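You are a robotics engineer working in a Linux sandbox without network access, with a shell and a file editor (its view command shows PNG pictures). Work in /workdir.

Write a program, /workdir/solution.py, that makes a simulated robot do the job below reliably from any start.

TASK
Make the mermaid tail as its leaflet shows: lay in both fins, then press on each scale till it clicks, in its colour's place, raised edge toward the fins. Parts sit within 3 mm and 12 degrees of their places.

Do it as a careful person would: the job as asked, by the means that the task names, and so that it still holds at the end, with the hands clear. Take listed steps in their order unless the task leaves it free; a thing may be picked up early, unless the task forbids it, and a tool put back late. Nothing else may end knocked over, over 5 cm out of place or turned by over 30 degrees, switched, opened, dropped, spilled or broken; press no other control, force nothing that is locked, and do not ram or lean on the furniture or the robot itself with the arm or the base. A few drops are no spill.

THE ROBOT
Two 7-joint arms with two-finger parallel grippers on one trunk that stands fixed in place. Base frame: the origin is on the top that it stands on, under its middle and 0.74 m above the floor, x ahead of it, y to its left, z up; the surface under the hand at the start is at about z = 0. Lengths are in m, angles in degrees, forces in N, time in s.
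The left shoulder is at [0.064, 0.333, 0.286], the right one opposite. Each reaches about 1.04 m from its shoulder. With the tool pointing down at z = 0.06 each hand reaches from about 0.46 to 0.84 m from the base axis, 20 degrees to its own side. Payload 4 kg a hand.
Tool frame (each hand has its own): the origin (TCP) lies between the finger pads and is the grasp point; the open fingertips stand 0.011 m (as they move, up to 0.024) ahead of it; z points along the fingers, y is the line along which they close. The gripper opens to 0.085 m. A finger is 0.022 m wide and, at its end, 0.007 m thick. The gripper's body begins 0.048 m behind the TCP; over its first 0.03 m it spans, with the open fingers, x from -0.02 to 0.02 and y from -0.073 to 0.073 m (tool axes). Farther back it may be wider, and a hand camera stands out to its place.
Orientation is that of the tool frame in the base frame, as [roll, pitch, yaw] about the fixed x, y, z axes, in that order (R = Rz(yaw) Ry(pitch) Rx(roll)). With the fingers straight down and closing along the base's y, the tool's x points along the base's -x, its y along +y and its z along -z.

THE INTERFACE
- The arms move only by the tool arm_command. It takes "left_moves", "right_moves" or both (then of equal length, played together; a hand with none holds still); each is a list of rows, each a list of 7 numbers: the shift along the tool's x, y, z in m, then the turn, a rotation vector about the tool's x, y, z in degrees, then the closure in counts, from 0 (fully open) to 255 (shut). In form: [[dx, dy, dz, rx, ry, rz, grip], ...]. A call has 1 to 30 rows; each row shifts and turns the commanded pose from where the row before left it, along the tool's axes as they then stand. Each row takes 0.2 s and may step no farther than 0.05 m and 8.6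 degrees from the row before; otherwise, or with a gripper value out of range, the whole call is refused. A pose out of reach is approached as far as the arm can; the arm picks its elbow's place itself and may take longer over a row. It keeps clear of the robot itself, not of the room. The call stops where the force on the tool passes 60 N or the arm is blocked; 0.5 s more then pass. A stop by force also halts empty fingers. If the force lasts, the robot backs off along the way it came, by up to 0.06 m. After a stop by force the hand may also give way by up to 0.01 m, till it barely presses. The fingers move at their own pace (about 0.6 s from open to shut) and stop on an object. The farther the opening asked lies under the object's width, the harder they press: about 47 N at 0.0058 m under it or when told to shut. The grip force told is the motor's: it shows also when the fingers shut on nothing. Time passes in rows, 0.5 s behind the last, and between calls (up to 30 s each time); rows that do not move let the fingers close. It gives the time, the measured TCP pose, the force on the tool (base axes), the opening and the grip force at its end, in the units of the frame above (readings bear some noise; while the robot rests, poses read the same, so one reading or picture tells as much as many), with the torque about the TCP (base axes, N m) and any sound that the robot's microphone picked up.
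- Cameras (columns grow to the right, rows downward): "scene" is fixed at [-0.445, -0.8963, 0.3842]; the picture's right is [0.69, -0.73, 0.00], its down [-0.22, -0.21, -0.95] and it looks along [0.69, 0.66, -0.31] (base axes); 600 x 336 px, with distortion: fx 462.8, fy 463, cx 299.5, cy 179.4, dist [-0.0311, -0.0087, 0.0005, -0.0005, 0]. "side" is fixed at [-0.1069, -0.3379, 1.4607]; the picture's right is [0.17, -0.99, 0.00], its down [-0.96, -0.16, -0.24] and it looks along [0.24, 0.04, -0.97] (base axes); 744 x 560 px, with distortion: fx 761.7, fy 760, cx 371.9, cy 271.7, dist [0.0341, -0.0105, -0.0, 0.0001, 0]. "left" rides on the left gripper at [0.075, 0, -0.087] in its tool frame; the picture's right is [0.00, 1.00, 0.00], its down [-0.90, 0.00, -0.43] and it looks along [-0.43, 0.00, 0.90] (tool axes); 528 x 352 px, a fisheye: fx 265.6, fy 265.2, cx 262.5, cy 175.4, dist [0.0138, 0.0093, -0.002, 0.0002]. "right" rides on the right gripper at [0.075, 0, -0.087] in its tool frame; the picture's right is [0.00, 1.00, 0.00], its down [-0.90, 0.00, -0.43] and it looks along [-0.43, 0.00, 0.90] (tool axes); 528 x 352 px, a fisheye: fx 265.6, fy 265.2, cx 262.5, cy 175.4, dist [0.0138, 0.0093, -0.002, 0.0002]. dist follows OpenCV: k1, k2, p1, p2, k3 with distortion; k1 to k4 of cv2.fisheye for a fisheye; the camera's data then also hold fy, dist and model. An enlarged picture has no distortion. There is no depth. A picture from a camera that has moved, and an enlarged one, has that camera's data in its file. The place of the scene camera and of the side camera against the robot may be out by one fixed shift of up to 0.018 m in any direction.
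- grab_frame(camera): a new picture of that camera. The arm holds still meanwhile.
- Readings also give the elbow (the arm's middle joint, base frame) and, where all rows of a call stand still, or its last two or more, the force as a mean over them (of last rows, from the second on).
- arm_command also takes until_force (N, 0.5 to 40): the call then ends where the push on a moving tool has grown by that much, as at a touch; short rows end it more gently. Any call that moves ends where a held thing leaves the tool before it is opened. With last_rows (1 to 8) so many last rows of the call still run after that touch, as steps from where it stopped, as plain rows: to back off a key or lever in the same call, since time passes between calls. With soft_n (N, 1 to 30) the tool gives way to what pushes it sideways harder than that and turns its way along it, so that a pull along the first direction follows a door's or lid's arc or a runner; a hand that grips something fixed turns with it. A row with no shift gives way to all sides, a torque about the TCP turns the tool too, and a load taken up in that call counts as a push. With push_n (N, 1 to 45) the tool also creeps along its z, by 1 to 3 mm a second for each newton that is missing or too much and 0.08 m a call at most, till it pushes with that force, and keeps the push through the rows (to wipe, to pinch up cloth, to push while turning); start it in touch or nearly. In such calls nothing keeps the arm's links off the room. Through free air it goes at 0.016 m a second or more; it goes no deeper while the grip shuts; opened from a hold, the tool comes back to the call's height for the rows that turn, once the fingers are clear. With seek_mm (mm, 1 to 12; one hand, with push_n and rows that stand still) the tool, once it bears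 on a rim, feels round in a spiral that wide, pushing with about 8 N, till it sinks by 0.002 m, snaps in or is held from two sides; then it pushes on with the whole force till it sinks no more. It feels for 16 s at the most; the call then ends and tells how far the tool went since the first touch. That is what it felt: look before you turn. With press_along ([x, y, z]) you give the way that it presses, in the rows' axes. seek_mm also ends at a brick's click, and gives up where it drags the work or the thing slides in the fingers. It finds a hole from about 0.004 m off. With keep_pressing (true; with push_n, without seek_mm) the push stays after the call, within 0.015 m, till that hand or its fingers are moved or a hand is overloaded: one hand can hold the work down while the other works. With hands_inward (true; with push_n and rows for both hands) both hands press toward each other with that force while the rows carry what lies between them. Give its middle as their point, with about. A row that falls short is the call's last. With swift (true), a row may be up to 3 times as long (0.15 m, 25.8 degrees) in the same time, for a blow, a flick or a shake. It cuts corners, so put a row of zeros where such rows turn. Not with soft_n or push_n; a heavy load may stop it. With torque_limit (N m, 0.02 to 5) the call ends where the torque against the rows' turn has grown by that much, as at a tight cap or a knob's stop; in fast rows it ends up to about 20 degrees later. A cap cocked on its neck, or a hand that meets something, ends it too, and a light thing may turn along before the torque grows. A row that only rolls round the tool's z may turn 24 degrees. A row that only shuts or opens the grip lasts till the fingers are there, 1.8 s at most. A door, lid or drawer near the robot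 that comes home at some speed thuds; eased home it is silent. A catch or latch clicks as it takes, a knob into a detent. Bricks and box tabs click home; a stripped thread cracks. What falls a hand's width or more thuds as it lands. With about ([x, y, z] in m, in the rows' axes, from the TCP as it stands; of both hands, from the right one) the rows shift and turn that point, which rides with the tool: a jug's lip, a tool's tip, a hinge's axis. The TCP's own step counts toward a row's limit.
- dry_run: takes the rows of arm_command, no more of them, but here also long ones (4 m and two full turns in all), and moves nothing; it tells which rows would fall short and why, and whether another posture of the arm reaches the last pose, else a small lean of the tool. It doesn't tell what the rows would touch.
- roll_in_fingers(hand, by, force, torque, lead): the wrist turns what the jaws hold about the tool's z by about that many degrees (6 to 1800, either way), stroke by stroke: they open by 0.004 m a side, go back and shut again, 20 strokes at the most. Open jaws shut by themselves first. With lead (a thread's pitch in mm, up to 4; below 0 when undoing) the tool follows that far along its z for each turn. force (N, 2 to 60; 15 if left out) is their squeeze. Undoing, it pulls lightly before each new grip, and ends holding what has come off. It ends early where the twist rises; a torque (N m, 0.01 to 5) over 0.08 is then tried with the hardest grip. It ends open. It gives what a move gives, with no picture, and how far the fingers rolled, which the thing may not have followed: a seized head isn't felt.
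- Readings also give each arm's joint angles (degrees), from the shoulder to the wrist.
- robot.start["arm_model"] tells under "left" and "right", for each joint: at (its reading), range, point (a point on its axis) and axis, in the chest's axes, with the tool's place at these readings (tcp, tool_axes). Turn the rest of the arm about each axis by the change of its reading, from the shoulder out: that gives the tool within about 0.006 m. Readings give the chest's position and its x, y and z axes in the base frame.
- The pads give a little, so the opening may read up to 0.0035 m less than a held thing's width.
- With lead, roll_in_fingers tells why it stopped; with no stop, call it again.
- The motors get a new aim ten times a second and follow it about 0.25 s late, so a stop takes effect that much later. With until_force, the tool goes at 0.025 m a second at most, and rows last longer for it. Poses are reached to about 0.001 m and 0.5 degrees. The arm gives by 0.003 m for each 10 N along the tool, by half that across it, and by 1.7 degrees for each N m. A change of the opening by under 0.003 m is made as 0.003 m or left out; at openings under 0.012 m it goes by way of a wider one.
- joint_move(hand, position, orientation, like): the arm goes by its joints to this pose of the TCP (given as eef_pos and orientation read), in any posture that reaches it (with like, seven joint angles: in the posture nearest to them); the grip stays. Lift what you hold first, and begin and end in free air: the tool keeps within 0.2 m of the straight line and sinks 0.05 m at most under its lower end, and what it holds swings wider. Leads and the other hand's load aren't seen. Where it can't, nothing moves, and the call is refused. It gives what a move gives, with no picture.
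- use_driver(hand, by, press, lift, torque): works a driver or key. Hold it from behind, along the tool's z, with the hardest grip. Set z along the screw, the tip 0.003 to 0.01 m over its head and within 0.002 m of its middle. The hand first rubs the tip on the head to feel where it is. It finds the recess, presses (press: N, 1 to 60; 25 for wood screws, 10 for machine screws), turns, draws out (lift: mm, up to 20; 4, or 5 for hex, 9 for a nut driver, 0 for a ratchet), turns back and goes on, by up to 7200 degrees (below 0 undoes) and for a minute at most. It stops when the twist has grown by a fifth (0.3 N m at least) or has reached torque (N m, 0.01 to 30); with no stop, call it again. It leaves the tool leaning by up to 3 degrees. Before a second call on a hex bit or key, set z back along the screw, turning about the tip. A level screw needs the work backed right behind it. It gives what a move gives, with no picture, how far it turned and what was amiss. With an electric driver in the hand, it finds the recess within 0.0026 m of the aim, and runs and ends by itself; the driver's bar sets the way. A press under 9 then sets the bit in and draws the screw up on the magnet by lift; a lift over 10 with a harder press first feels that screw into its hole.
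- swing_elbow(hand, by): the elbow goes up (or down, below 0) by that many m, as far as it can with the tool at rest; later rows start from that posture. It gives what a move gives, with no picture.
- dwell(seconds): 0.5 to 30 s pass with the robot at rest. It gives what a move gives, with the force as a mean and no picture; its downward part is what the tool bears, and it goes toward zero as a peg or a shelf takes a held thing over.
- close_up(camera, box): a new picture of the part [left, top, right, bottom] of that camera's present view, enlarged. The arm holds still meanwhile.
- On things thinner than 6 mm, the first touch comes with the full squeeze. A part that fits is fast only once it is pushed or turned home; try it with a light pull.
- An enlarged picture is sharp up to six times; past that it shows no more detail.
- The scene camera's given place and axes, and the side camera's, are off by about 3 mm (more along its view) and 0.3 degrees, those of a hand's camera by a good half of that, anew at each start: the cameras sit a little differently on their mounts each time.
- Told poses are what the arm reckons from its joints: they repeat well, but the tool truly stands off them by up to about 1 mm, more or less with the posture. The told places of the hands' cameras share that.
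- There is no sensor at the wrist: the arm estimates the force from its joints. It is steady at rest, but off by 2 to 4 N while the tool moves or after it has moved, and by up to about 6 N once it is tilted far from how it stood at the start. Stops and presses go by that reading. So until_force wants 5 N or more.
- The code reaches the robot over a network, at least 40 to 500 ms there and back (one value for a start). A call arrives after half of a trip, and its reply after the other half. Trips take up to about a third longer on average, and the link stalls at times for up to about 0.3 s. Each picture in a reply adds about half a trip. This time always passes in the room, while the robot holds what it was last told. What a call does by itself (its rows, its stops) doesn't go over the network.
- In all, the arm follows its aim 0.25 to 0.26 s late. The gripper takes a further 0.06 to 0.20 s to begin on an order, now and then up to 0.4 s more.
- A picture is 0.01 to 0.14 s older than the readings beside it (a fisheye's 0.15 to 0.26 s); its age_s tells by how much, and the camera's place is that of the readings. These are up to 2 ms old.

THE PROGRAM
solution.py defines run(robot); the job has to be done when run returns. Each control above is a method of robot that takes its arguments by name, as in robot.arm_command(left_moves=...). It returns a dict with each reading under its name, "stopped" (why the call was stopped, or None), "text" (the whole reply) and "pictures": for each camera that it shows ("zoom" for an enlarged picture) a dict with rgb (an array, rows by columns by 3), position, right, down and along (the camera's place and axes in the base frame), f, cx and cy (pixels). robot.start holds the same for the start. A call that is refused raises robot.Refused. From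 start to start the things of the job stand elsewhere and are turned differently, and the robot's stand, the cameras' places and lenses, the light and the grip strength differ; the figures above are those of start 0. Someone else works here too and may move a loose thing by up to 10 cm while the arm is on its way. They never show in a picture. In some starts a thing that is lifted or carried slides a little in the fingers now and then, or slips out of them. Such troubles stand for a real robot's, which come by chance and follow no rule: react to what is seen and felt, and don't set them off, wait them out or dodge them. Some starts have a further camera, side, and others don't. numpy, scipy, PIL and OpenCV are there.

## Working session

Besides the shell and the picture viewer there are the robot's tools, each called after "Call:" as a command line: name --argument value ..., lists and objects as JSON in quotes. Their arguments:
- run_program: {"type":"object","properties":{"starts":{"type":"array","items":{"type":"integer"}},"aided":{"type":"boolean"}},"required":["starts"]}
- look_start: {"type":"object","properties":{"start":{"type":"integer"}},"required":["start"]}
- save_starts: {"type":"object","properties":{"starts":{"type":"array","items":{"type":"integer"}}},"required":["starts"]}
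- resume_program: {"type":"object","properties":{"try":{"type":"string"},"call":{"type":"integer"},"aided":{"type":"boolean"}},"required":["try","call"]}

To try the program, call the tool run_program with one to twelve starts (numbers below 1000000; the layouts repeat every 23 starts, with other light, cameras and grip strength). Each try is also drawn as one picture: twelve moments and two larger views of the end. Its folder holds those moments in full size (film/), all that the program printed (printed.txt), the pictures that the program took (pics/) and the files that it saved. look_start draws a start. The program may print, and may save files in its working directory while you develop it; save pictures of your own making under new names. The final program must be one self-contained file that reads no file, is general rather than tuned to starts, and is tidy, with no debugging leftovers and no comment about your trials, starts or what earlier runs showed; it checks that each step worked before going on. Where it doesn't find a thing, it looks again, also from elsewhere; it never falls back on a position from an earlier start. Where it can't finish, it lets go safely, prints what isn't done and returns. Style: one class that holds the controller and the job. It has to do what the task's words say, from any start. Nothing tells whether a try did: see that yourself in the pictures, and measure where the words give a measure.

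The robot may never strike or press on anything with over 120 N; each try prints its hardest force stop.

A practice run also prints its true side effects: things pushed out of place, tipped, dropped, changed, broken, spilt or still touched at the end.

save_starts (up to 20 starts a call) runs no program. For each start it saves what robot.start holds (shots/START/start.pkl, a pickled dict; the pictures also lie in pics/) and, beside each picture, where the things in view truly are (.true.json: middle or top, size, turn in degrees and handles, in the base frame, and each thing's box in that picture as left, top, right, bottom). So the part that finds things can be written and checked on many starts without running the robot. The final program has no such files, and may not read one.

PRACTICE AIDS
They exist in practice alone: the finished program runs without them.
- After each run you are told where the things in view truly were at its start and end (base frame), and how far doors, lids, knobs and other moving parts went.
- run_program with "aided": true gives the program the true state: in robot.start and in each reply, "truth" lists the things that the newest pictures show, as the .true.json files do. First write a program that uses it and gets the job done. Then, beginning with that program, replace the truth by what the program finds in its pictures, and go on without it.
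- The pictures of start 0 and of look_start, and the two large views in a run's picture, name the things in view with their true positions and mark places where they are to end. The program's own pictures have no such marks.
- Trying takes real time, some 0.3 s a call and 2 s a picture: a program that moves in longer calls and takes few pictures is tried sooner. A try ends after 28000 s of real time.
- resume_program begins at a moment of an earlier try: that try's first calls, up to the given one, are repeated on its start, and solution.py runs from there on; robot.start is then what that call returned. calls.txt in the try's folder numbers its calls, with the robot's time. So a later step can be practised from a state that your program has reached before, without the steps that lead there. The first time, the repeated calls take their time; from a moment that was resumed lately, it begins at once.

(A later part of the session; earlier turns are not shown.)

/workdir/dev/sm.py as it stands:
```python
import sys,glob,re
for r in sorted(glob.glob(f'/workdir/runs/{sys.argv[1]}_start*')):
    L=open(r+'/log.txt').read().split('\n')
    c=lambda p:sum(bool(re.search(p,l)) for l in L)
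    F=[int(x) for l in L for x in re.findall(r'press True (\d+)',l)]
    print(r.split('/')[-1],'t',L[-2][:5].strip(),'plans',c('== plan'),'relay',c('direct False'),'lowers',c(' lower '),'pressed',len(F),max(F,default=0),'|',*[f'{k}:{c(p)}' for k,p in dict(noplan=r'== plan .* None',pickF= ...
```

Call:
run_program --starts '[2084,3012,3028,3058,3046,3005,3013,3040,3072,3024,3051,3002]'

```text
start 2084: the program ran to its end; ended at 2472 s after 1281 calls; force stops 0; side effects: none; picture: runs/031_start2084/film.png
truly, at the start (base frame, m): tail form middle [0.259, 0.102, 0.01], turned -91.0 degrees; tail fin middle [0.48, 0.258, 0.005], turned -83.0 degrees; tail fin middle [0.44, 0.053, 0.005], turned -69.0 degrees; purple tail scale middle [0.386, 0.396, 0.022], turned -155.0 degrees; pink tail scale middle [0.461, -0.223, 0.01], turned 160.0 degrees; pink tail scale middle [0.47, 0.26, 0.02], turned 113.0 degrees; purple tail scale middle [0.356, 0.307, 0.011], turned -160.0 degrees; pink tail scale middle [0.278, -0.312, 0.022], turned -32.0 degrees; white tail scale middle [0.297, -0.386, 0.01], turned 172.0 degrees; pink tail scale middle [0.133, -0.242, 0.01], turned -142.0 degrees; purple tail scale middle [0.447, 0.037, 0.02], turned 110.0 degrees; pink tail scale middle [0.465, 0.488, 0.01], turned -127.0 degrees; pink tail scale middle [0.248, 0.586, 0.01], turned -29.0 degrees; purple tail scale middle [0.187, -0.136, 0.011], turned 63.0 degrees; white tail scale middle [0.459, -0.332, 0.01], turned -108.0 degrees; pink tail scale middle [0.421, 0.134, 0.01], turned -27.0 degrees
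truly, at the end (base frame, m): tail form middle [0.259, 0.101, 0.01], turned -91.0 degrees; tail fin middle [0.207, -0.003, 0.019], turned -133.0 degrees; tail fin middle [0.306, -0.004, 0.019], turned -49.0 degrees; purple tail scale middle [0.331, 0.163, 0.024], turned -90.0 degrees; pink tail scale middle [0.284, 0.164, 0.024], turned -92.0 degrees; pink tail scale middle [0.259, 0.13, 0.024], turned -91.0 degrees; purple tail scale middle [0.19, 0.166, 0.024], turned -91.0 degrees; pink tail scale middle [0.214, 0.199, 0.024], turned -92.0 degrees; white tail scale middle [0.212, 0.131, 0.024], turned -91.0 degrees; purple tail scale middle [0.258, 0.062, 0.024], turned -92.0 degrees; pink tail scale middle [0.308, 0.197, 0.024], turned -89.0 degrees; pink tail scale middle [0.238, 0.233, 0.024], turned -93.0 degrees; purple tail scale middle [0.332, 0.231, 0.024], turned -92.0 degrees; white tail scale middle [0.235, 0.097, 0.024], turned -91.0 degrees; pink tail scale middle [0.237, 0.165, 0.024], turned -92.0 degrees; white tail scale middle [0.306, 0.129, 0.024], turned -92.0 degrees
laid 19 2298s real

start 3012: the program ran to its end; ended at 1741 s after 899 calls; force stops 0; side effects: none; picture: runs/031_start3012/film.png
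truly, at the start (base frame, m): tail form middle [0.305, -0.205, 0.01], turned -90.0 degrees; tail fin middle [0.465, -0.177, 0.005], turned 74.0 degrees; tail fin middle [0.469, -0.469, 0.005], turned 123.0 degrees; purple tail scale middle [0.384, 0.019, 0.022], turned -173.0 degrees; pink tail scale middle [0.432, -0.47, 0.01], turned 91.0 degrees; pink tail scale middle [0.163, 0.109, 0.01], turned -172.0 degrees; purple tail scale middle [0.27, 0.119, 0.022], turned 36.0 degrees; pink tail scale middle [0.509, -0.462, 0.01], turned 135.0 degrees; white tail scale middle [0.157, -0.264, 0.01], turned 12.0 degrees; pink tail scale middle [0.138, -0.531, 0.01], turned 119.0 degrees; purple tail scale middle [0.266, -0.425, 0.022], turned -165.0 degrees; pink tail scale middle [0.352, 0.12, 0.022], turned -12.0 degrees; pink tail scale middle [0.364, 0.265, 0.01], turned 28.0 degrees; purple tail scale middle [0.223, -0.59, 0.022], turned -84.0 degrees; white tail scale middle [0.138, -0.454, 0.01], turned 65.0 degrees; pink tail scale middle [0.46, 0.145, 0.01], turned 43.0 degrees
truly, at the end (base frame, m): tail form middle [0.305, -0.205, 0.01], turned -90.0 degrees; tail fin middle [0.354, -0.309, 0.019], turned -48.0 degrees; tail fin middle [0.255, -0.31, 0.019], turned -132.0 degrees; purple tail scale middle [0.305, -0.244, 0.024], turned -91.0 degrees; pink tail scale middle [0.329, -0.142, 0.024], turned -90.0 degrees; pink tail scale middle [0.329, -0.074, 0.024], turned -90.0 degrees; purple tail scale middle [0.376, -0.142, 0.024], turned -90.0 degrees; pink tail scale middle [0.282, -0.142, 0.024], turned -90.0 degrees; white tail scale middle [0.305, -0.108, 0.024], turned -91.0 degrees; pink tail scale middle [0.282, -0.074, 0.024], turned -90.0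 degrees; purple tail scale middle [0.376, -0.074, 0.024], turned -90.0 degrees; pink tail scale middle [0.305, -0.176, 0.024], turned -91.0 degrees; pink tail scale middle [0.258, -0.108, 0.024], turned -90.0 degrees; purple tail scale middle [0.235, -0.074, 0.024], turned -91.0 degrees; white tail scale middle [0.258, -0.176, 0.024], turned -90.0 degrees; pink tail scale middle [0.352, -0.108, 0.024], turned -90.0 degrees
laid 19 1593s real

start 3028: the program ran to its end; ended at 1891 s after 902 calls; force stops 0; side effects: none; picture: runs/031_start3028/film.png
truly, at the start (base frame, m): tail form middle [0.301, -0.119, 0.01], turned -90.0 degrees; tail fin middle [0.482, -0.123, 0.005], turned -116.0 degrees; tail fin middle [0.499, -0.249, 0.005], turned -101.0 degrees; purple tail scale middle [0.21, 0.294, 0.022], turned -98.0 degrees; pink tail scale middle [0.398, -0.423, 0.022], turned -14.0 degrees; pink tail scale middle [0.384, 0.332, 0.011], turned -176.0 degrees; purple tail scale middle [0.133, 0.034, 0.01], turned -63.0 degrees; pink tail scale middle [0.269, -0.582, 0.01], turned -150.0 degrees; white tail scale middle [0.558, -0.444, 0.01], turned 158.0 degrees; pink tail scale middle [0.157, -0.459, 0.01], turned 104.0 degrees; purple tail scale middle [0.274, -0.341, 0.022], turned 107.0 degrees; pink tail scale middle [0.153, 0.151, 0.01], turned -99.0 degrees; pink tail scale middle [0.487, 0.026, 0.01], turned -101.0 degrees; purple tail scale middle [0.165, -0.361, 0.01], turned 107.0 degrees; white tail scale middle [0.181, -0.584, 0.01], turned 44.0 degrees; pink tail scale middle [0.459, 0.104, 0.01], turned 77.0 degrees
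truly, at the end (base frame, m): tail form middle [0.301, -0.119, 0.01], turned -90.0 degrees; tail fin middle [0.351, -0.223, 0.019], turned -48.0 degrees; tail fin middle [0.252, -0.224, 0.019], turned -132.0 degrees; purple tail scale middle [0.23, 0.012, 0.024], turned -89.0 degrees; pink tail scale middle [0.348, -0.022, 0.024], turned -89.0 degrees; pink tail scale middle [0.324, 0.012, 0.024], turned -91.0 degrees; purple tail scale middle [0.372, -0.056, 0.024], turned -90.0 degrees; pink tail scale middle [0.278, -0.056, 0.024], turned -90.0 degrees; white tail scale middle [0.301, -0.022, 0.024], turned -91.0 degrees; pink tail scale middle [0.277, 0.012, 0.024], turned -90.0 degrees; purple tail scale middle [0.231, -0.056, 0.024], turned -90.0 degrees; pink tail scale middle [0.325, -0.056, 0.024], turned -90.0 degrees; pink tail scale middle [0.254, -0.022, 0.024], turned -90.0 degrees; purple tail scale middle [0.371, 0.012, 0.024], turned -90.0 degrees; white tail scale middle [0.325, -0.124, 0.024], turned -90.0 degrees; pink tail scale middle [0.301, -0.09, 0.024], turned -90.0 degrees
laid 19 1792s real

start 3058: the program ran to its end; ended at 1582 s after 889 calls; force stops 0; side effects: none; picture: runs/031_start3058/film.png
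truly, at the start (base frame, m): tail form middle [0.305, -0.205, 0.01], turned -90.0 degrees; tail fin middle [0.465, -0.177, 0.005], turned 74.0 degrees; tail fin middle [0.469, -0.469, 0.005], turned 123.0 degrees; purple tail scale middle [0.384, 0.019, 0.022], turned -173.0 degrees; pink tail scale middle [0.432, -0.47, 0.01], turned 91.0 degrees; pink tail scale middle [0.163, 0.109, 0.01], turned -172.0 degrees; purple tail scale middle [0.27, 0.119, 0.022], turned 36.0 degrees; pink tail scale middle [0.509, -0.462, 0.01], turned 135.0 degrees; white tail scale middle [0.157, -0.264, 0.01], turned 12.0 degrees; pink tail scale middle [0.138, -0.531, 0.01], turned 119.0 degrees; purple tail scale middle [0.266, -0.425, 0.022], turned -165.0 degrees; pink tail scale middle [0.352, 0.12, 0.022], turned -12.0 degrees; pink tail scale middle [0.364, 0.265, 0.01], turned 28.0 degrees; purple tail scale middle [0.223, -0.59, 0.022], turned -84.0 degrees; white tail scale middle [0.138, -0.454, 0.01], turned 65.0 degrees; pink tail scale middle [0.46, 0.145, 0.01], turned 43.0 degrees
truly, at the end (base frame, m): tail form middle [0.305, -0.205, 0.01], turned -90.0 degrees; tail fin middle [0.354, -0.309, 0.019], turned -48.0 degrees; tail fin middle [0.255, -0.31, 0.019], turned -132.0 degrees; purple tail scale middle [0.305, -0.244, 0.024], turned -90.0 degrees; pink tail scale middle [0.329, -0.142, 0.024], turned -90.0 degrees; pink tail scale middle [0.329, -0.074, 0.024], turned -90.0 degrees; purple tail scale middle [0.376, -0.142, 0.024], turned -90.0 degrees; pink tail scale middle [0.305, -0.176, 0.024], turned -90.0 degrees; white tail scale middle [0.305, -0.108, 0.024], turned -91.0 degrees; pink tail scale middle [0.282, -0.074, 0.024], turned -91.0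 degrees; purple tail scale middle [0.376, -0.074, 0.024], turned -91.0 degrees; pink tail scale middle [0.258, -0.108, 0.024], turned -90.0 degrees; pink tail scale middle [0.282, -0.142, 0.024], turned -91.0 degrees; purple tail scale middle [0.235, -0.074, 0.024], turned -91.0 degrees; white tail scale middle [0.258, -0.176, 0.024], turned -90.0 degrees; pink tail scale middle [0.352, -0.108, 0.024], turned -93.0 degrees
laid 19 1451s real

start 3046: the program ran to its end; ended at 1776 s after 940 calls; force stops 0; side effects: none; picture: runs/031_start3046/film.png
truly, at the start (base frame, m): tail form middle [0.305, -0.005, 0.01], turned -90.0 degrees; tail fin middle [0.495, 0.089, 0.005], turned -115.0 degrees; tail fin middle [0.506, -0.04, 0.005], turned 85.0 degrees; purple tail scale middle [0.356, 0.337, 0.022], turned 131.0 degrees; pink tail scale middle [0.32, -0.5, 0.01], turned 136.0 degrees; pink tail scale middle [0.5, 0.289, 0.01], turned -161.0 degrees; purple tail scale middle [0.156, 0.247, 0.01], turned -88.0 degrees; pink tail scale middle [0.49, -0.102, 0.01], turned 47.0 degrees; white tail scale middle [0.452, -0.315, 0.01], turned -125.0 degrees; pink tail scale middle [0.185, -0.399, 0.012], turned 101.0 degrees; purple tail scale middle [0.461, -0.232, 0.01], turned -128.0 degrees; pink tail scale middle [0.397, 0.439, 0.012], turned 155.0 degrees; pink tail scale middle [0.149, 0.319, 0.01], turned -63.0 degrees; purple tail scale middle [0.153, -0.248, 0.01], turned 21.0 degrees; white tail scale middle [0.309, -0.207, 0.011], turned -176.0 degrees; pink tail scale middle [0.333, 0.213, 0.022], turned -132.0 degrees
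truly, at the end (base frame, m): tail form middle [0.305, -0.005, 0.01], turned -90.0 degrees; tail fin middle [0.355, -0.11, 0.019], turned -48.0 degrees; tail fin middle [0.255, -0.11, 0.019], turned -132.0 degrees; purple tail scale middle [0.235, 0.126, 0.024], turned -90.0 degrees; pink tail scale middle [0.305, 0.024, 0.024], turned -90.0 degrees; pink tail scale middle [0.352, 0.092, 0.024], turned -91.0 degrees; purple tail scale middle [0.376, 0.058, 0.024], turned -90.0 degrees; pink tail scale middle [0.258, 0.092, 0.024], turned -90.0 degrees; white tail scale middle [0.258, 0.024, 0.024], turned -91.0 degrees; pink tail scale middle [0.329, 0.126, 0.024], turned -90.0 degrees; purple tail scale middle [0.305, -0.044, 0.024], turned -91.0 degrees; pink tail scale middle [0.329, 0.058, 0.024], turned -91.0 degrees; pink tail scale middle [0.282, 0.126, 0.024], turned -90.0 degrees; purple tail scale middle [0.376, 0.126, 0.024], turned -90.0 degrees; white tail scale middle [0.282, -0.01, 0.024], turned -90.0 degrees; pink tail scale middle [0.282, 0.058, 0.024], turned -91.0 degrees
laid 19 1726s real

start 3005: the program ran to its end; ended at 1942 s after 1027 calls; force stops 0; side effects: none; picture: runs/031_start3005/film.png
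truly, at the start (base frame, m): tail form middle [0.301, -0.119, 0.01], turned -90.0 degrees; tail fin middle [0.482, -0.123, 0.005], turned -116.0 degrees; tail fin middle [0.499, -0.249, 0.005], turned -101.0 degrees; purple tail scale middle [0.21, 0.294, 0.022], turned -98.0 degrees; pink tail scale middle [0.398, -0.423, 0.022], turned -14.0 degrees; pink tail scale middle [0.384, 0.332, 0.011], turned -176.0 degrees; purple tail scale middle [0.133, 0.034, 0.01], turned -63.0 degrees; pink tail scale middle [0.269, -0.582, 0.01], turned -150.0 degrees; white tail scale middle [0.558, -0.444, 0.01], turned 158.0 degrees; pink tail scale middle [0.157, -0.459, 0.01], turned 104.0 degrees; purple tail scale middle [0.274, -0.341, 0.022], turned 107.0 degrees; pink tail scale middle [0.153, 0.151, 0.01], turned -99.0 degrees; pink tail scale middle [0.487, 0.026, 0.01], turned -101.0 degrees; purple tail scale middle [0.165, -0.361, 0.01], turned 107.0 degrees; white tail scale middle [0.181, -0.584, 0.01], turned 44.0 degrees; pink tail scale middle [0.459, 0.104, 0.01], turned 77.0 degrees
truly, at the end (base frame, m): tail form middle [0.301, -0.119, 0.01], turned -90.0 degrees; tail fin middle [0.351, -0.223, 0.019], turned -48.0 degrees; tail fin middle [0.252, -0.224, 0.019], turned -131.0 degrees; purple tail scale middle [0.371, 0.012, 0.024], turned -88.0 degrees; pink tail scale middle [0.348, -0.022, 0.024], turned -90.0 degrees; pink tail scale middle [0.277, 0.012, 0.024], turned -91.0 degrees; purple tail scale middle [0.372, -0.056, 0.024], turned -91.0 degrees; pink tail scale middle [0.325, -0.056, 0.024], turned -90.0 degrees; white tail scale middle [0.301, -0.022, 0.024], turned -90.0 degrees; pink tail scale middle [0.324, 0.012, 0.024],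 turned -91.0 degrees; purple tail scale middle [0.231, -0.056, 0.024], turned -90.0 degrees; pink tail scale middle [0.278, -0.056, 0.024], turned -90.0 degrees; pink tail scale middle [0.254, -0.022, 0.024], turned -90.0 degrees; purple tail scale middle [0.23, 0.012, 0.024], turned -90.0 degrees; white tail scale middle [0.325, -0.124, 0.024], turned -89.0 degrees; pink tail scale middle [0.301, -0.09, 0.024], turned -91.0 degrees
laid 19 1922s real

start 3013: the program ran to its end; ended at 2211 s after 978 calls; force stops 0; side effects: none; picture: runs/031_start3013/film.png
truly, at the start (base frame, m): tail form middle [0.305, -0.205, 0.01], turned -90.0 degrees; tail fin middle [0.533, 0.116, 0.005], turned 21.0 degrees; tail fin middle [0.47, -0.252, 0.005], turned 57.0 degrees; purple tail scale middle [0.46, -0.207, 0.011], turned 140.0 degrees; pink tail scale middle [0.208, -0.693, 0.01], turned 170.0 degrees; pink tail scale middle [0.246, 0.167, 0.022], turned -89.0 degrees; purple tail scale middle [0.162, 0.144, 0.01], turned 172.0 degrees; pink tail scale middle [0.275, -0.567, 0.022], turned 159.0 degrees; white tail scale middle [0.141, -0.604, 0.01], turned 99.0 degrees; pink tail scale middle [0.353, -0.686, 0.01], turned 60.0 degrees; purple tail scale middle [0.132, -0.408, 0.01], turned -59.0 degrees; pink tail scale middle [0.403, -0.003, 0.01], turned 106.0 degrees; pink tail scale middle [0.133, 0.053, 0.01], turned -168.0 degrees; purple tail scale middle [0.439, -0.609, 0.01], turned 57.0 degrees; white tail scale middle [0.189, -0.535, 0.01], turned 5.0 degrees; pink tail scale middle [0.161, -0.112, 0.01], turned -73.0 degrees
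truly, at the end (base frame, m): tail form middle [0.305, -0.205, 0.01], turned -90.0 degrees; tail fin middle [0.356, -0.31, 0.019], turned -48.0 degrees; tail fin middle [0.255, -0.311, 0.019], turned -132.0 degrees; purple tail scale middle [0.376, -0.074, 0.024], turned -89.0 degrees; pink tail scale middle [0.282, -0.142, 0.024], turned -90.0 degrees; pink tail scale middle [0.282, -0.074, 0.024], turned -90.0 degrees; purple tail scale middle [0.376, -0.142, 0.024], turned -91.0 degrees; pink tail scale middle [0.305, -0.176, 0.024], turned -90.0 degrees; white tail scale middle [0.329, -0.21, 0.024], turned -90.0 degrees; pink tail scale middle [0.329, -0.142, 0.024], turned -91.0 degrees; purple tail scale middle [0.235, -0.074, 0.024], turned -89.0 degrees; pink tail scale middle [0.329, -0.074, 0.024], turned -91.0 degrees; pink tail scale middle [0.352, -0.108, 0.024], turned -89.0 degrees; purple tail scale middle [0.305, -0.244, 0.024], turned -91.0 degrees; white tail scale middle [0.258, -0.176, 0.024], turned -89.0 degrees; pink tail scale middle [0.258, -0.108, 0.024], turned -90.0 degrees
laid 19 1937s real

start 3040: the program ran to its end; ended at 2084 s after 1045 calls; force stops 0; side effects: none; picture: runs/031_start3040/film.png
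truly, at the start (base frame, m): tail form middle [0.222, 0.104, 0.01], turned -100.0 degrees; tail fin middle [0.477, 0.211, 0.005], turned -124.0 degrees; tail fin middle [0.469, -0.021, 0.005], turned -98.0 degrees; purple tail scale middle [0.476, 0.311, 0.01], turned 158.0 degrees; pink tail scale middle [0.291, -0.376, 0.01], turned -91.0 degrees; pink tail scale middle [0.143, 0.461, 0.01], turned 41.0 degrees; purple tail scale middle [0.186, 0.375, 0.011], turned -48.0 degrees; pink tail scale middle [0.499, -0.152, 0.01], turned -10.0 degrees; white tail scale middle [0.175, -0.367, 0.01], turned 117.0 degrees; pink tail scale middle [0.15, -0.194, 0.01], turned 24.0 degrees; purple tail scale middle [0.435, 0.08, 0.01], turned 75.0 degrees; pink tail scale middle [0.379, 0.489, 0.022], turned 61.0 degrees; pink tail scale middle [0.226, 0.54, 0.011], turned 37.0 degrees; purple tail scale middle [0.433, -0.233, 0.012], turned -21.0 degrees; white tail scale middle [0.388, -0.126, 0.022], turned -43.0 degrees; pink tail scale middle [0.484, 0.165, 0.011], turned -68.0 degrees
truly, at the end (base frame, m): tail form middle [0.222, 0.104, 0.01], turned -100.0 degrees; tail fin middle [0.154, 0.01, 0.019], turned -142.0 degrees; tail fin middle [0.253, -0.009, 0.019], turned -58.0 degrees; purple tail scale middle [0.303, 0.154, 0.024], turned -101.0 degrees; pink tail scale middle [0.193, 0.208, 0.024], turned -100.0 degrees; pink tail scale middle [0.222, 0.237, 0.024], turned -100.0 degrees; purple tail scale middle [0.315, 0.221, 0.024], turned -101.0 degrees; pink tail scale middle [0.21, 0.17, 0.024], turned -101.0 degrees; white tail scale middle [0.239, 0.2, 0.024], turned -101.0 degrees; pink tail scale middle [0.256, 0.162, 0.024], turned -100.0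 degrees; purple tail scale middle [0.215, 0.066, 0.024], turned -101.0 degrees; pink tail scale middle [0.285, 0.191, 0.024], turned -100.0 degrees; pink tail scale middle [0.268, 0.229, 0.024], turned -100.0 degrees; purple tail scale middle [0.176, 0.246, 0.024], turned -100.0 degrees; white tail scale middle [0.198, 0.103, 0.024], turned -101.0 degrees; pink tail scale middle [0.227, 0.133, 0.024], turned -101.0 degrees
laid 19 1931s real

start 3072: the program ran to its end; ended at 2100 s after 944 calls; force stops 0; side effects: none; picture: runs/031_start3072/film.png
truly, at the start (base frame, m): tail form middle [0.305, -0.005, 0.01], turned -90.0 degrees; tail fin middle [0.502, 0.075, 0.005], turned -96.0 degrees; tail fin middle [0.582, -0.225, 0.005], turned -110.0 degrees; purple tail scale middle [0.531, 0.032, 0.01], turned -85.0 degrees; pink tail scale middle [0.27, -0.387, 0.022], turned -90.0 degrees; pink tail scale middle [0.134, 0.205, 0.01], turned -37.0 degrees; purple tail scale middle [0.372, 0.327, 0.022], turned 147.0 degrees; pink tail scale middle [0.315, -0.455, 0.01], turned -63.0 degrees; white tail scale middle [0.389, -0.221, 0.022], turned -97.0 degrees; pink tail scale middle [0.456, -0.466, 0.01], turned -174.0 degrees; purple tail scale middle [0.383, -0.306, 0.022], turned -97.0 degrees; pink tail scale middle [0.375, 0.437, 0.012], turned 51.0 degrees; pink tail scale middle [0.231, 0.483, 0.01], turned 150.0 degrees; purple tail scale middle [0.473, -0.064, 0.01], turned -65.0 degrees; white tail scale middle [0.154, -0.172, 0.01], turned 154.0 degrees; pink tail scale middle [0.415, 0.205, 0.016], turned -69.0 degrees
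truly, at the end (base frame, m): tail form middle [0.305, -0.005, 0.01], turned -90.0 degrees; tail fin middle [0.355, -0.11, 0.019], turned -48.0 degrees; tail fin middle [0.256, -0.11, 0.019], turned -132.0 degrees; purple tail scale middle [0.235, 0.126, 0.024], turned -91.0 degrees; pink tail scale middle [0.282, 0.058, 0.024], turned -91.0 degrees; pink tail scale middle [0.352, 0.092, 0.024], turned -90.0 degrees; purple tail scale middle [0.376, 0.058, 0.024], turned -90.0 degrees; pink tail scale middle [0.329, 0.126, 0.024], turned -90.0 degrees; white tail scale middle [0.282, -0.01, 0.024], turned -91.0 degrees; pink tail scale middle [0.305, 0.024, 0.024], turned -90.0 degrees; purple tail scale middle [0.235, 0.058, 0.024], turned -90.0 degrees; pink tail scale middle [0.258, 0.092, 0.024], turned -89.0 degrees; pink tail scale middle [0.329, 0.058, 0.024], turned -91.0 degrees; purple tail scale middle [0.305, -0.044, 0.024], turned -91.0 degrees; white tail scale middle [0.352, 0.024, 0.024], turned -91.0 degrees; pink tail scale middle [0.282, 0.126, 0.024], turned -90.0 degrees
laid 19 1934s real

start 3024: the program ran to its end; ended at 1702 s after 901 calls; force stops 0; side effects: none; picture: runs/031_start3024/film.png
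truly, at the start (base frame, m): tail form middle [0.305, -0.205, 0.01], turned -90.0 degrees; tail fin middle [0.533, 0.099, 0.005], turned 57.0 degrees; tail fin middle [0.466, -0.188, 0.005], turned -102.0 degrees; purple tail scale middle [0.131, 0.169, 0.01], turned 109.0 degrees; pink tail scale middle [0.484, -0.508, 0.01], turned 161.0 degrees; pink tail scale middle [0.245, 0.263, 0.011], turned 180.0 degrees; purple tail scale middle [0.384, 0.272, 0.01], turned 161.0 degrees; pink tail scale middle [0.129, -0.602, 0.01], turned -48.0 degrees; white tail scale middle [0.337, -0.685, 0.01], turned 65.0 degrees; pink tail scale middle [0.158, -0.313, 0.01], turned -3.0 degrees; purple tail scale middle [0.336, -0.424, 0.022], turned -170.0 degrees; pink tail scale middle [0.16, 0.043, 0.01], turned -142.0 degrees; pink tail scale middle [0.366, 0.191, 0.022], turned -132.0 degrees; purple tail scale middle [0.139, -0.401, 0.01], turned -3.0 degrees; white tail scale middle [0.478, -0.59, 0.01], turned 68.0 degrees; pink tail scale middle [0.164, -0.221, 0.01], turned 72.0 degrees
truly, at the end (base frame, m): tail form middle [0.305, -0.205, 0.01], turned -90.0 degrees; tail fin middle [0.255, -0.31, 0.019], turned -132.0 degrees; tail fin middle [0.355, -0.311, 0.019], turned -48.0 degrees; purple tail scale middle [0.234, -0.142, 0.024], turned -90.0 degrees; pink tail scale middle [0.281, -0.142, 0.024], turned -91.0 degrees; pink tail scale middle [0.305, -0.176, 0.024], turned -90.0 degrees; purple tail scale middle [0.375, -0.142, 0.024], turned -90.0 degrees; pink tail scale middle [0.258, -0.108, 0.024], turned -91.0 degrees; white tail scale middle [0.258, -0.176, 0.024], turned -90.0 degrees; pink tail scale middle [0.329, -0.074, 0.024], turned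 -90.0 degrees; purple tail scale middle [0.305, -0.244, 0.024], turned -90.0 degrees; pink tail scale middle [0.329, -0.142, 0.024], turned -91.0 degrees; pink tail scale middle [0.282, -0.074, 0.024], turned -91.0 degrees; purple tail scale middle [0.375, -0.074, 0.024], turned -87.0 degrees; white tail scale middle [0.328, -0.21, 0.024], turned -90.0 degrees; pink tail scale middle [0.352, -0.108, 0.024], turned -90.0 degrees
laid 19 1608s real

start 3051: the program ran to its end; ended at 1936 s after 888 calls; force stops 0; side effects: none; picture: runs/031_start3051/film.png
truly, at the start (base frame, m): tail form middle [0.301, -0.119, 0.01], turned -90.0 degrees; tail fin middle [0.482, -0.123, 0.005], turned -116.0 degrees; tail fin middle [0.499, -0.249, 0.005], turned -101.0 degrees; purple tail scale middle [0.21, 0.294, 0.022], turned -98.0 degrees; pink tail scale middle [0.398, -0.423, 0.022], turned -14.0 degrees; pink tail scale middle [0.384, 0.332, 0.011], turned -176.0 degrees; purple tail scale middle [0.133, 0.034, 0.01], turned -63.0 degrees; pink tail scale middle [0.269, -0.582, 0.01], turned -150.0 degrees; white tail scale middle [0.558, -0.444, 0.01], turned 158.0 degrees; pink tail scale middle [0.157, -0.459, 0.01], turned 104.0 degrees; purple tail scale middle [0.274, -0.341, 0.022], turned 107.0 degrees; pink tail scale middle [0.153, 0.151, 0.01], turned -99.0 degrees; pink tail scale middle [0.487, 0.026, 0.01], turned -101.0 degrees; purple tail scale middle [0.165, -0.361, 0.01], turned 107.0 degrees; white tail scale middle [0.181, -0.584, 0.01], turned 44.0 degrees; pink tail scale middle [0.459, 0.104, 0.01], turned 77.0 degrees
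truly, at the end (base frame, m): tail form middle [0.301, -0.119, 0.01], turned -90.0 degrees; tail fin middle [0.352, -0.224, 0.019], turned -48.0 degrees; tail fin middle [0.251, -0.224, 0.019], turned -132.0 degrees; purple tail scale middle [0.23, 0.012, 0.024], turned -91.0 degrees; pink tail scale middle [0.348, -0.022, 0.024], turned -90.0 degrees; pink tail scale middle [0.324, 0.012, 0.024], turned -91.0 degrees; purple tail scale middle [0.372, -0.056, 0.024], turned -90.0 degrees; pink tail scale middle [0.325, -0.056, 0.024], turned -91.0 degrees; white tail scale middle [0.301, -0.022, 0.024], turned -90.0 degrees; pink tail scale middle [0.277, 0.012, 0.024], turned -90.0 degrees; purple tail scale middle [0.231, -0.056, 0.024], turned -90.0 degrees; pink tail scale middle [0.254, -0.022, 0.024], turned -91.0 degrees; pink tail scale middle [0.278, -0.056, 0.024], turned -91.0 degrees; purple tail scale middle [0.371, 0.012, 0.024], turned -90.0 degrees; white tail scale middle [0.325, -0.124, 0.024], turned -90.0 degrees; pink tail scale middle [0.301, -0.09, 0.024], turned -91.0 degrees
laid 19 1822s real

start 3002: the program ran to its end; ended at 1892 s after 937 calls; force stops 0; side effects: none; picture: runs/031_start3002/film.png
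truly, at the start (base frame, m): tail form middle [0.307, -0.177, 0.01], turned -91.0 degrees; tail fin middle [0.464, -0.152, 0.005], turned -95.0 degrees; tail fin middle [0.459, -0.3, 0.005], turned 99.0 degrees; purple tail scale middle [0.311, 0.259, 0.01], turned 58.0 degrees; pink tail scale middle [0.213, -0.485, 0.022], turned -106.0 degrees; pink tail scale middle [0.388, 0.214, 0.022], turned 35.0 degrees; purple tail scale middle [0.149, -0.02, 0.01], turned -51.0 degrees; pink tail scale middle [0.508, -0.486, 0.01], turned -98.0 degrees; white tail scale middle [0.154, -0.327, 0.01], turned -30.0 degrees; pink tail scale middle [0.394, -0.532, 0.01], turned 142.0 degrees; purple tail scale middle [0.484, -0.267, 0.011], turned 105.0 degrees; pink tail scale middle [0.215, 0.067, 0.022], turned -154.0 degrees; pink tail scale middle [0.139, 0.205, 0.01], turned 13.0 degrees; purple tail scale middle [0.208, -0.684, 0.01], turned 50.0 degrees; white tail scale middle [0.494, -0.411, 0.01], turned 79.0 degrees; pink tail scale middle [0.393, 0.072, 0.022], turned 59.0 degrees
truly, at the end (base frame, m): tail form middle [0.307, -0.177, 0.01], turned -91.0 degrees; tail fin middle [0.256, -0.281, 0.019], turned -132.0 degrees; tail fin middle [0.356, -0.282, 0.019], turned -49.0 degrees; purple tail scale middle [0.379, -0.047, 0.024], turned -91.0 degrees; pink tail scale middle [0.355, -0.08, 0.024], turned -89.0 degrees; pink tail scale middle [0.285, -0.045, 0.024], turned -92.0 degrees; purple tail scale middle [0.238, -0.045, 0.024], turned -90.0 degrees; pink tail scale middle [0.331, -0.114, 0.024], turned -91.0 degrees; white tail scale middle [0.308, -0.08, 0.024], turned -89.0 degrees; pink tail scale middle [0.307, -0.148, 0.024], turned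 -91.0 degrees; purple tail scale middle [0.378, -0.115, 0.024], turned -91.0 degrees; pink tail scale middle [0.284, -0.113, 0.024], turned -91.0 degrees; pink tail scale middle [0.261, -0.079, 0.024], turned -91.0 degrees; purple tail scale middle [0.306, -0.216, 0.024], turned -91.0 degrees; white tail scale middle [0.33, -0.182, 0.024], turned -91.0 degrees; pink tail scale middle [0.332, -0.046, 0.024], turned -91.0 degrees
laid 19 1683s real
```

```bash
cd /workdir && python3 dev/sm.py 031; ls runs | tail -14 | tr '\n' ' '; diff -r src src_027 && echo same; ls runs/031_start2084
```

```text
031_start2084 t 2292 plans 36 relay 8 lowers 62 pressed 17 42 | pickF:9 holdF:5 left:1 search:4 odd:1
031_start3002 t 1677 plans 25 relay 5 lowers 27 pressed 17 39 | pickF:1 holdF:1 left:1 search:1 odd:1
031_start3005 t 1919 plans 26 relay 3 lowers 44 pressed 17 41 | pickF:1 travF:2 left:3 search:3 odd:1
031_start3012 t 1588 plans 23 relay 4 lowers 23 pressed 17 40 | odd:1
031_start3013 t 1931 plans 27 relay 6 lowers 23 pressed 17 42 | pickF:2 holdF:2 travF:1 left:2 search:2 odd:1
031_start3024 t 1602 plans 22 relay 3 lowers 32 pressed 17 40 | pickF:1 holdF:1 odd:1
031_start3028 t 1787 plans 23 relay 2 lowers 27 pressed 17 36 | pickF:1 travF:1 left:2 search:1 odd:2
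031_start3040 t 1925 plans 27 relay 5 lowers 24 pressed 17 42 | pickF:1 holdF:2 travF:2 left:2 search:2 odd:1
031_start3046 t 1721 plans 24 relay 5 lowers 27 pressed 17 43 | odd:2
031_start3051 t 1816 plans 23 relay 2 lowers 21 pressed 17 42 | pickF:2 odd:1
031_start3058 t 1446 plans 23 relay 4 lowers 23 pressed 17 43 | odd:1
031_start3072 t 1929 plans 24 relay 4 lowers 23 pressed 17 41 | holdF:1 refused:1 left:1 search:1 odd:2
026_start694 026_start926 031_start2084 031_start3002 031_start3005 031_start3012 031_start3013 031_start3024 031_start3028 031_start3040 031_start3046 031_start3051 031_start3058 031_start3072 same
calls.txt
film
film.png
log.txt
pics
printed.txt
rec.pkl
solution.py
```

View /workdir/runs/031_start2084/film.png

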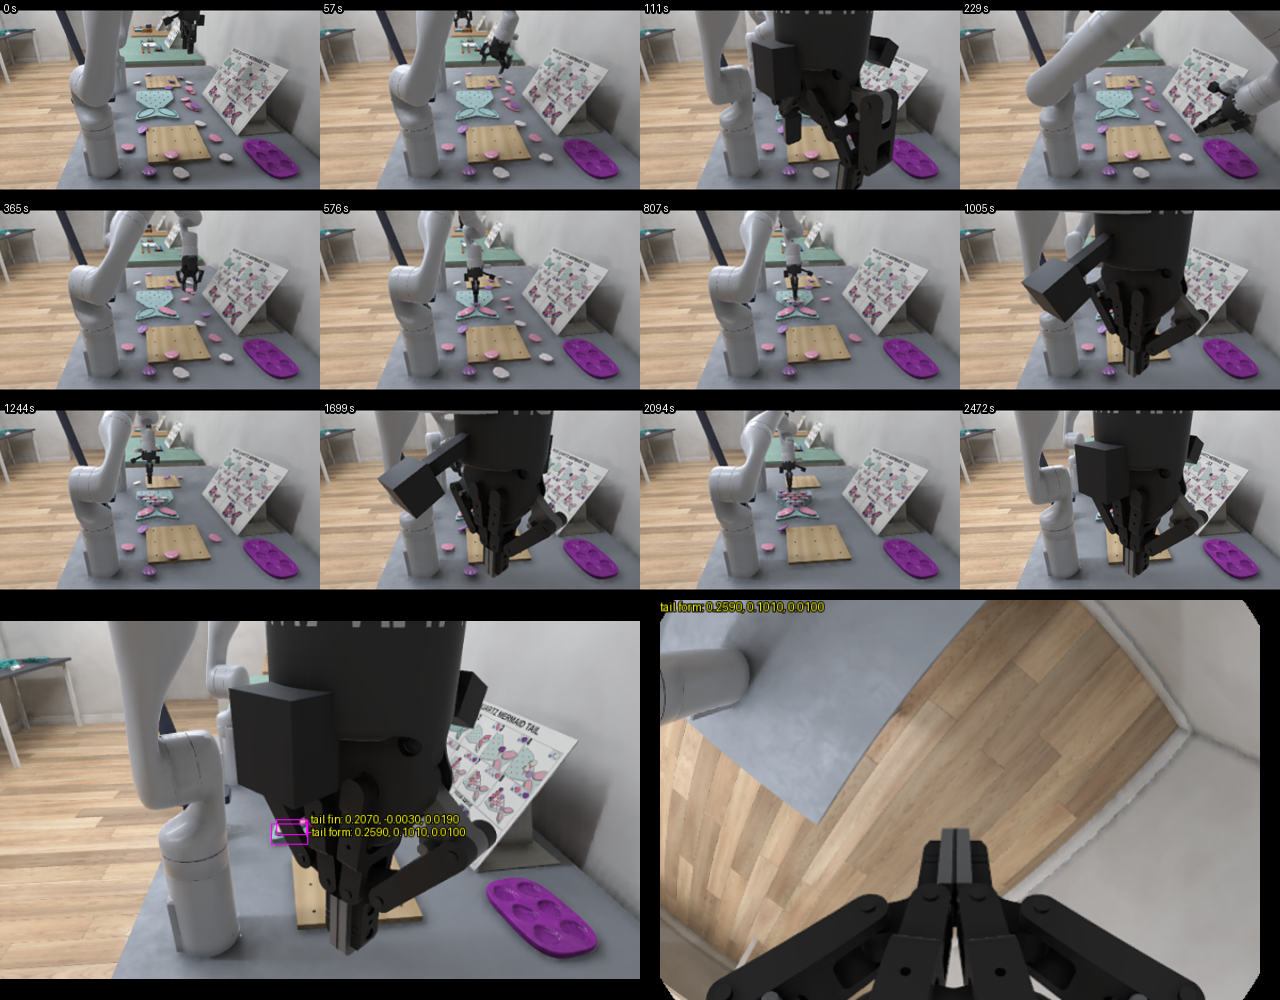

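```bash
cd /workdir && grep -E "== plan|pick|hold|calibrated|lower|lies|SEARCH|left the" runs/031_start2084/log.txt | cut -c1-175 | sed -n 1,125p
```

```text
   84  calibrated [258.6 102.5 0.0 y-91.1 t0.0] ['[ 0.1 -3.1  3.9] [-0.1  0.2 -0. ]', '[ 1.9 -1.3  1.7] [-0.1 -0.2  0.1]'] views to 16
  206  == plan 0 call 142 fin 1 right purple[445.8 37.6 12.0 y110.9 t5.3]0.92 cost 443 direct False closing 90 lean 0 slant 18 0.8s
  226  pick True 0.0432
  238  hold 48 True [-0.5  0.1 -0.1] [-1.8 -0.4  0.1]
  244  lower 0.5 err [ 0.3 -0.4] F [-1.1 -2.6  2.2]
  253  lies [ 0.4 -0.1  0. ] [ 0.  -0.  -0.1]
  253  == plan 1 call 166 fin 1 right fin[439.7 52.9 0.0 y-69.1 t0.0]0.99 cost 39 direct True closing 90 lean 0 slant 0 0.3s
  269  pick True 0.0468
  277  hold 54 True [ 0.2  0.1 -0. ] [-0.  -0.4 -0.3]
  283  lower -0.3 err [0.3 0.3] F [-0.8 -3.3  4. ]
  291  lies [-0.5  0.5 -0. ] [-0.  -0.   0.2]
  291  == plan 2 call 192 fin 2 right pink[470.3 260.5 12.4 y111.4 t4.1]0.88 cost 449 direct False closing 90 lean 0 slant 13 0.4s
  309  pick True 0.0432
  321  hold 59 True [-0.4  0.2 -0.1] [-0.8  0.  -0.4]
  328  lower 0.8 err [0.4 0. ] F [-2.  -2.7  6.4]
  336  lies [ 0.1  0.1 -0. ] [ 0.  -0.  -0.4]
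  336  == plan 3 call 216 fin 2 left fin[478.7 258.4 0.0 y-83.3 t0.0]0.98 cost 66 direct True closing 90 lean 0 slant 0 0.2s
  363  pick FAILED 0.0567
  363  == plan 4 call 235 fin 2 right fin[476.4 256.6 0.0 y-81.3 t0.0]0.96 cost 371 direct True closing -90 lean 8 slant 8 0.2s
  388  pick True 0.0468
  407  hold 69 True [-0.3 -0.1 -0. ] [0.  0.1 0.5]
  413  lower 0.1 err [0.  0.2] F [ 0.6 -1.2  4.8]
  421  lies [ 0.1 -0.1  0. ] [ 0.  -0.  -0.2]
  436  == plan 5 call 275 purple scale 1 of row 1 right purple[358.2 308.3 3.7 y-160.2 t18.6]0.88 cost 154 direct True closing 0 lean 0 slant 7 0.4s
  448  pick FAILED 0.0603
  448  == plan 6 call 282 purple scale 1 of row 1 right purple[480.1 -40.4 0.0 y-60.1 t0.0]1.00 cost 158 direct True closing 0 lean 0 slant 14 0.4s
  463  pick True 0.0499
  471  hold 81 True [ 0.6 -0.4  0. ] [-0.  0.  0.]
  477  lower 1.2 err [-0.5 -0.3] F [-2.1 -1.5  6.3]
  486  lies [ 0.  -0.4  0. ] [-0.  -0.  -0.5]
  505  == plan 7 call 316 white scale 1 of row 2 right white[459.8 -331.7 0.0 y-107.4 t0.0]1.00 cost 194 direct True closing 0 lean 8 slant 16 0.8s
  521  pick True 0.0499
  530  hold 87 True [ 0.5 -0.  -0. ] [-0.1  2.3 -0.3]
  537  lower 1.9 err [-0.  -0.1] F [-1.2 -0.5  1.5]
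  545  lies [-0.2 -0.1  0. ] [-0.  -0.   0.8]
  558  == plan 8 call 350 white scale 2 of row 2 right white[432.5 -113.4 0.0 y-176.6 t0.0]0.99 cost 196 direct True closing 180 lean 8 slant 16 0.5s
  577  pick True 0.0499
  585  hold 93 True [ 0.  0. -0.] [-1.  0. -0.]
  592  lower 1.4 err [0.2 0. ] F [-0.6 -1.9  5.1]
  599  lies [0.1 0.3 0. ] [-0.  -0.   0.5]
  613  == plan 9 call 384 white scale 1 of row 3 right white[296.6 -385.8 0.0 y172.9 t0.0]0.99 cost 199 direct True closing 0 lean 8 slant 16 0.3s
  634  pick True 0.0499
  644  hold 99 True [0.6 0.1 0. ] [-0.6  0.   0. ]
  651  lower 1.4 err [ 0.3 -0.1] F [-0.5 -0.7  5.2]
  661  lies [-0.4  0.3  0. ] [-0.  -0.   0.2]
  677  == plan 10 call 418 pink scale 2 of row 3 right pink[420.1 39.9 0.0 y-90.4 t0.0]0.99 cost 205 direct True closing 0 lean 0 slant 14 0.8s
  695  pick True 0.0499
  702  hold 105 True [0.5 0.2 0. ] [-0.2  1.8 -0.3]
  709  lower 1.1 err [-0.5 -0.2] F [-2.   0.1  4.2]
  718  lies [-0.3  0.2  0. ] [-0.  -0.   0.3]
  733  == plan 11 call 452 white scale 3 of row 3 left white[498.7 382.2 0.0 y172.5 t0.0]0.97 cost 233 direct True closing 0 lean 8 slant 16 0.7s
  761  pick True 0.0499
  772  hold 111 True [1.5 0.5 0. ] [ 1.2 -0.4  0. ]
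  780  lower 1.6 err [1.4 0.5] F [1.8 0.3 3.1]
  790  lies [-1.4 -1.1  4. ] [-6.5  1.5 -2.3]
  803  == plan 12 call 486 purple scale 1 of row 4 left purple[386.3 395.5 12.0 y-153.8 t0.0]0.72 cost 311 direct True closing 0 lean 26 slant 29 0.3s
  829  pick FAILED 0.0601
  830  == plan 13 call 504 purple scale 1 of row 4 left purple[357.2 309.0 2.6 y-159.3 t17.1]0.95 cost 313 direct True closing 0 lean 36 slant 43 0.3s
  848  pick True 0.0497
  855  hold 120 FAILED [0. 0. 0.] [ 0. -0. -0.]
  862  lower 7.2 err [-0.1 -0.1] F [-0.4 -0.3  2.2]
  866  lower 7.3 err [-0.2 -0.4] F [0.5 1.2 0.9]
  869  lower 7.3 err [ 0.1 -0. ] F [1.6 0.5 1.9]
  872  lower 7.2 err [0.2 0.2] F [1.4 0.9 1.1]
  876  lower 7.4 err [ 0.2 -0.2] F [ 1.  -1.9  0.6]
  879  lower 7.4 err [0.2 0.1] F [1.3 2.1 1.4]
  883  lower 7.3 err [-0.2 -0.5] F [ 0.3 -0.5  2.3]
  886  lower 7.4 err [-0.4  0.5] F [0.  0.4 1.6]
  889  lower 7.2 err [ 0.4 -0.7] F [-0.5  0.1  1.6]
  908  hold 122 FAILED [0. 0. 0.] [ 0. -0. -0.]
  914  lower 7.3 err [-0.2  0. ] F [ 0.4 -0.7 -0.3]
  917  lower 7.2 err [ 0.2 -0.1] F [0.9 0.1 2.5]
  921  lower 7.3 err [ 0.1 -0.4] F [1.2 1.1 1.7]
  924  lower 7.4 err [-0.3  0.3] F [-0.9  0.6  2.6]
  928  lower 7.3 err [ 0.5 -0.1] F [1.2 1.5 0.7]
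  931  lower 7.2 err [ 0.1 -0.3] F [1.9 1.2 1.9]
  934  lower 7.2 err [-0.4  0.1] F [0.5 0.2 2.1]
  937  lower 7.1 err [-0.1 -0.2] F [ 0.3 -0.2  0.7]
  940  lower 7.1 err [0.4 0. ] F [1.7 1.8 0.5]
  958  hold 124 FAILED [0. 0. 0.] [ 0. -0. -0.]
  964  lower 7.3 err [ 0.1 -0.3] F [ 1.2 -0.5  1.4]
  968  lower 7.1 err [-0.3 -0.2] F [ 0.7 -0.4  1.7]
  972  lower 7.2 err [0.6 0.2] F [0.4 0.7 1.7]
  976  lower 7.0 err [ 0.2 -0.3] F [ 0.4 -2.1  1. ]
  979  lower 7.2 err [-0.2  0.1] F [ 2.  -0.9  2.3]
  982  lower 7.0 err [-0.1  0.4] F [1.6 0.5 1.6]
  986  lower 7.3 err [ 0.2 -0.6] F [1.8 0.5 1.7]
  990  lower 6.5 err [ 0.4 -0. ] F [0.9 0.3 1.5]
  993  lower 7.1 err [-0.2  0.4] F [2.  1.4 1.7]
 1000  hold 124 FAILED [0. 0. 0.] [ 0. -0. -0.]
 1008  lower 1.6 err [-0.1  0.5] F [0.8 0.9 7.4]
 1021  lies [-1.9 -0.9  3.2] [-0.4 -1.4  0.2]
 1021  == plan 14 call 603 purple scale 1 of row 4 right purple[438.1 239.1 3.2 y0.2 t1.5]0.79 cost 211 direct True closing 0 lean 0 slant 15 0.3s
 1043  pick True 0.0499
 1054  hold 131 True [ 0.4 -0.2  0. ] [1. 0. 0.]
 1061  lower 1.4 err [ 0.3 -0.3] F [ 1.3 -0.9  4.8]
 1070  lies [-0.4  0.3 -0. ] [0.  0.  0.2]
 1086  == plan 15 call 639 pink scale 2 of row 4 right pink[420.8 132.9 0.0 y-26.6 t0.0]0.99 cost 205 direct True closing 0 lean 0 slant 14 0.5s
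 1101  pick True 0.0499
 1110  hold 137 True [ 0.4 -0.5  0.1] [0.4 0.  0. ]
 1117  lower 1.5 err [0.3 0.2] F [-0.5 -0.9  6. ]
 1128  lies [-0.4  0.6  0. ] [-0.  -0.   0.2]
 1143  == plan 16 call 673 pink scale 3 of row 4 right pink[460.8 -222.6 0.0 y160.0 t0.0]0.96 cost 210 direct True closing 0 lean 0 slant 14 0.5s
 1164  pick True 0.0499
 1173  hold 143 True [ 0.5 -0.2 -0. ] [ 0.6  1.  -0.6]
 1180  lower 1.5 err [-0.1  0.1] F [ 0.  -2.8  3.5]
 1190  lies [-0.4  0.3  0. ] [-0.  -0.   1.1]
 1208  == plan 17 call 708 purple scale 4 of row 4 left purple[188.3 -136.6 0.8 y62.8 t12.8]0.98 cost 183 direct True closing 0 lean 8 slant 21 0.5s
 1243  pick FAILED 0.0595
 1243  == plan 18 call 727 purple scale 4 of row 4 left purple[201.3 -366.9 0.0 y-84.5 t0.0]0.98 cost 433 direct False closing -90 lean 0 slant 14 0.6s
 1287  pick FAILED 0.0541
 1288  == plan 19 call 747 purple scale 4 of row 4 left purple[190.6 -131.6 3.0 y60.4 t14.9]0.90 cost 483 direct True closing 0 lean 8 slant 23 0.5s
 1319  pick FAILED 0.0601
 1320  == plan 20 call 765 purple scale 4 of row 4 left purple[368.6 463.8 12.3 y18.2 t18.2]0.74 cost 522 direct False closing 75 lean 26 slant 11 0.8s
 1335  SEARCH NEAR [366.4 466.4  22.9]
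 1353  pick FAILED 0.0853
 1354  == plan 21 call 785 purple scale 4 of row 4 right purple[366.0 468.1 12.0 y22.6 t0.0]0.71 cost 384 direct True closing 0 lean 26 slant 29 0.6s
 1376  pick True 0.0499
 1392  hold 167 True [ 0.3  0.3 -0. ] [1.4 0.  0. ]
 1400  lower 1.0 err [-0.4  0.1] F [-1.3 -0.3  4.2]
 1408  lies [-0.8 -0.4  0. ] [-0.  -0.   0.5]
 1424  == plan 22 call 822 pink scale 1 of row 5 right pink[278.2 -312.5 12.0 y-32.8 t0.0]0.98 cost 259 direct True closing 0 lean 26 slant 29 0.4s
 1441  pick True 0.0499
 1455  hold 173 True [ 0.1 -1.4  0. ] [0.6 0.  0. ]
 1463  lower 1.6 err [-0.3  0. ] F [-0.6 -4.   4.5]
```

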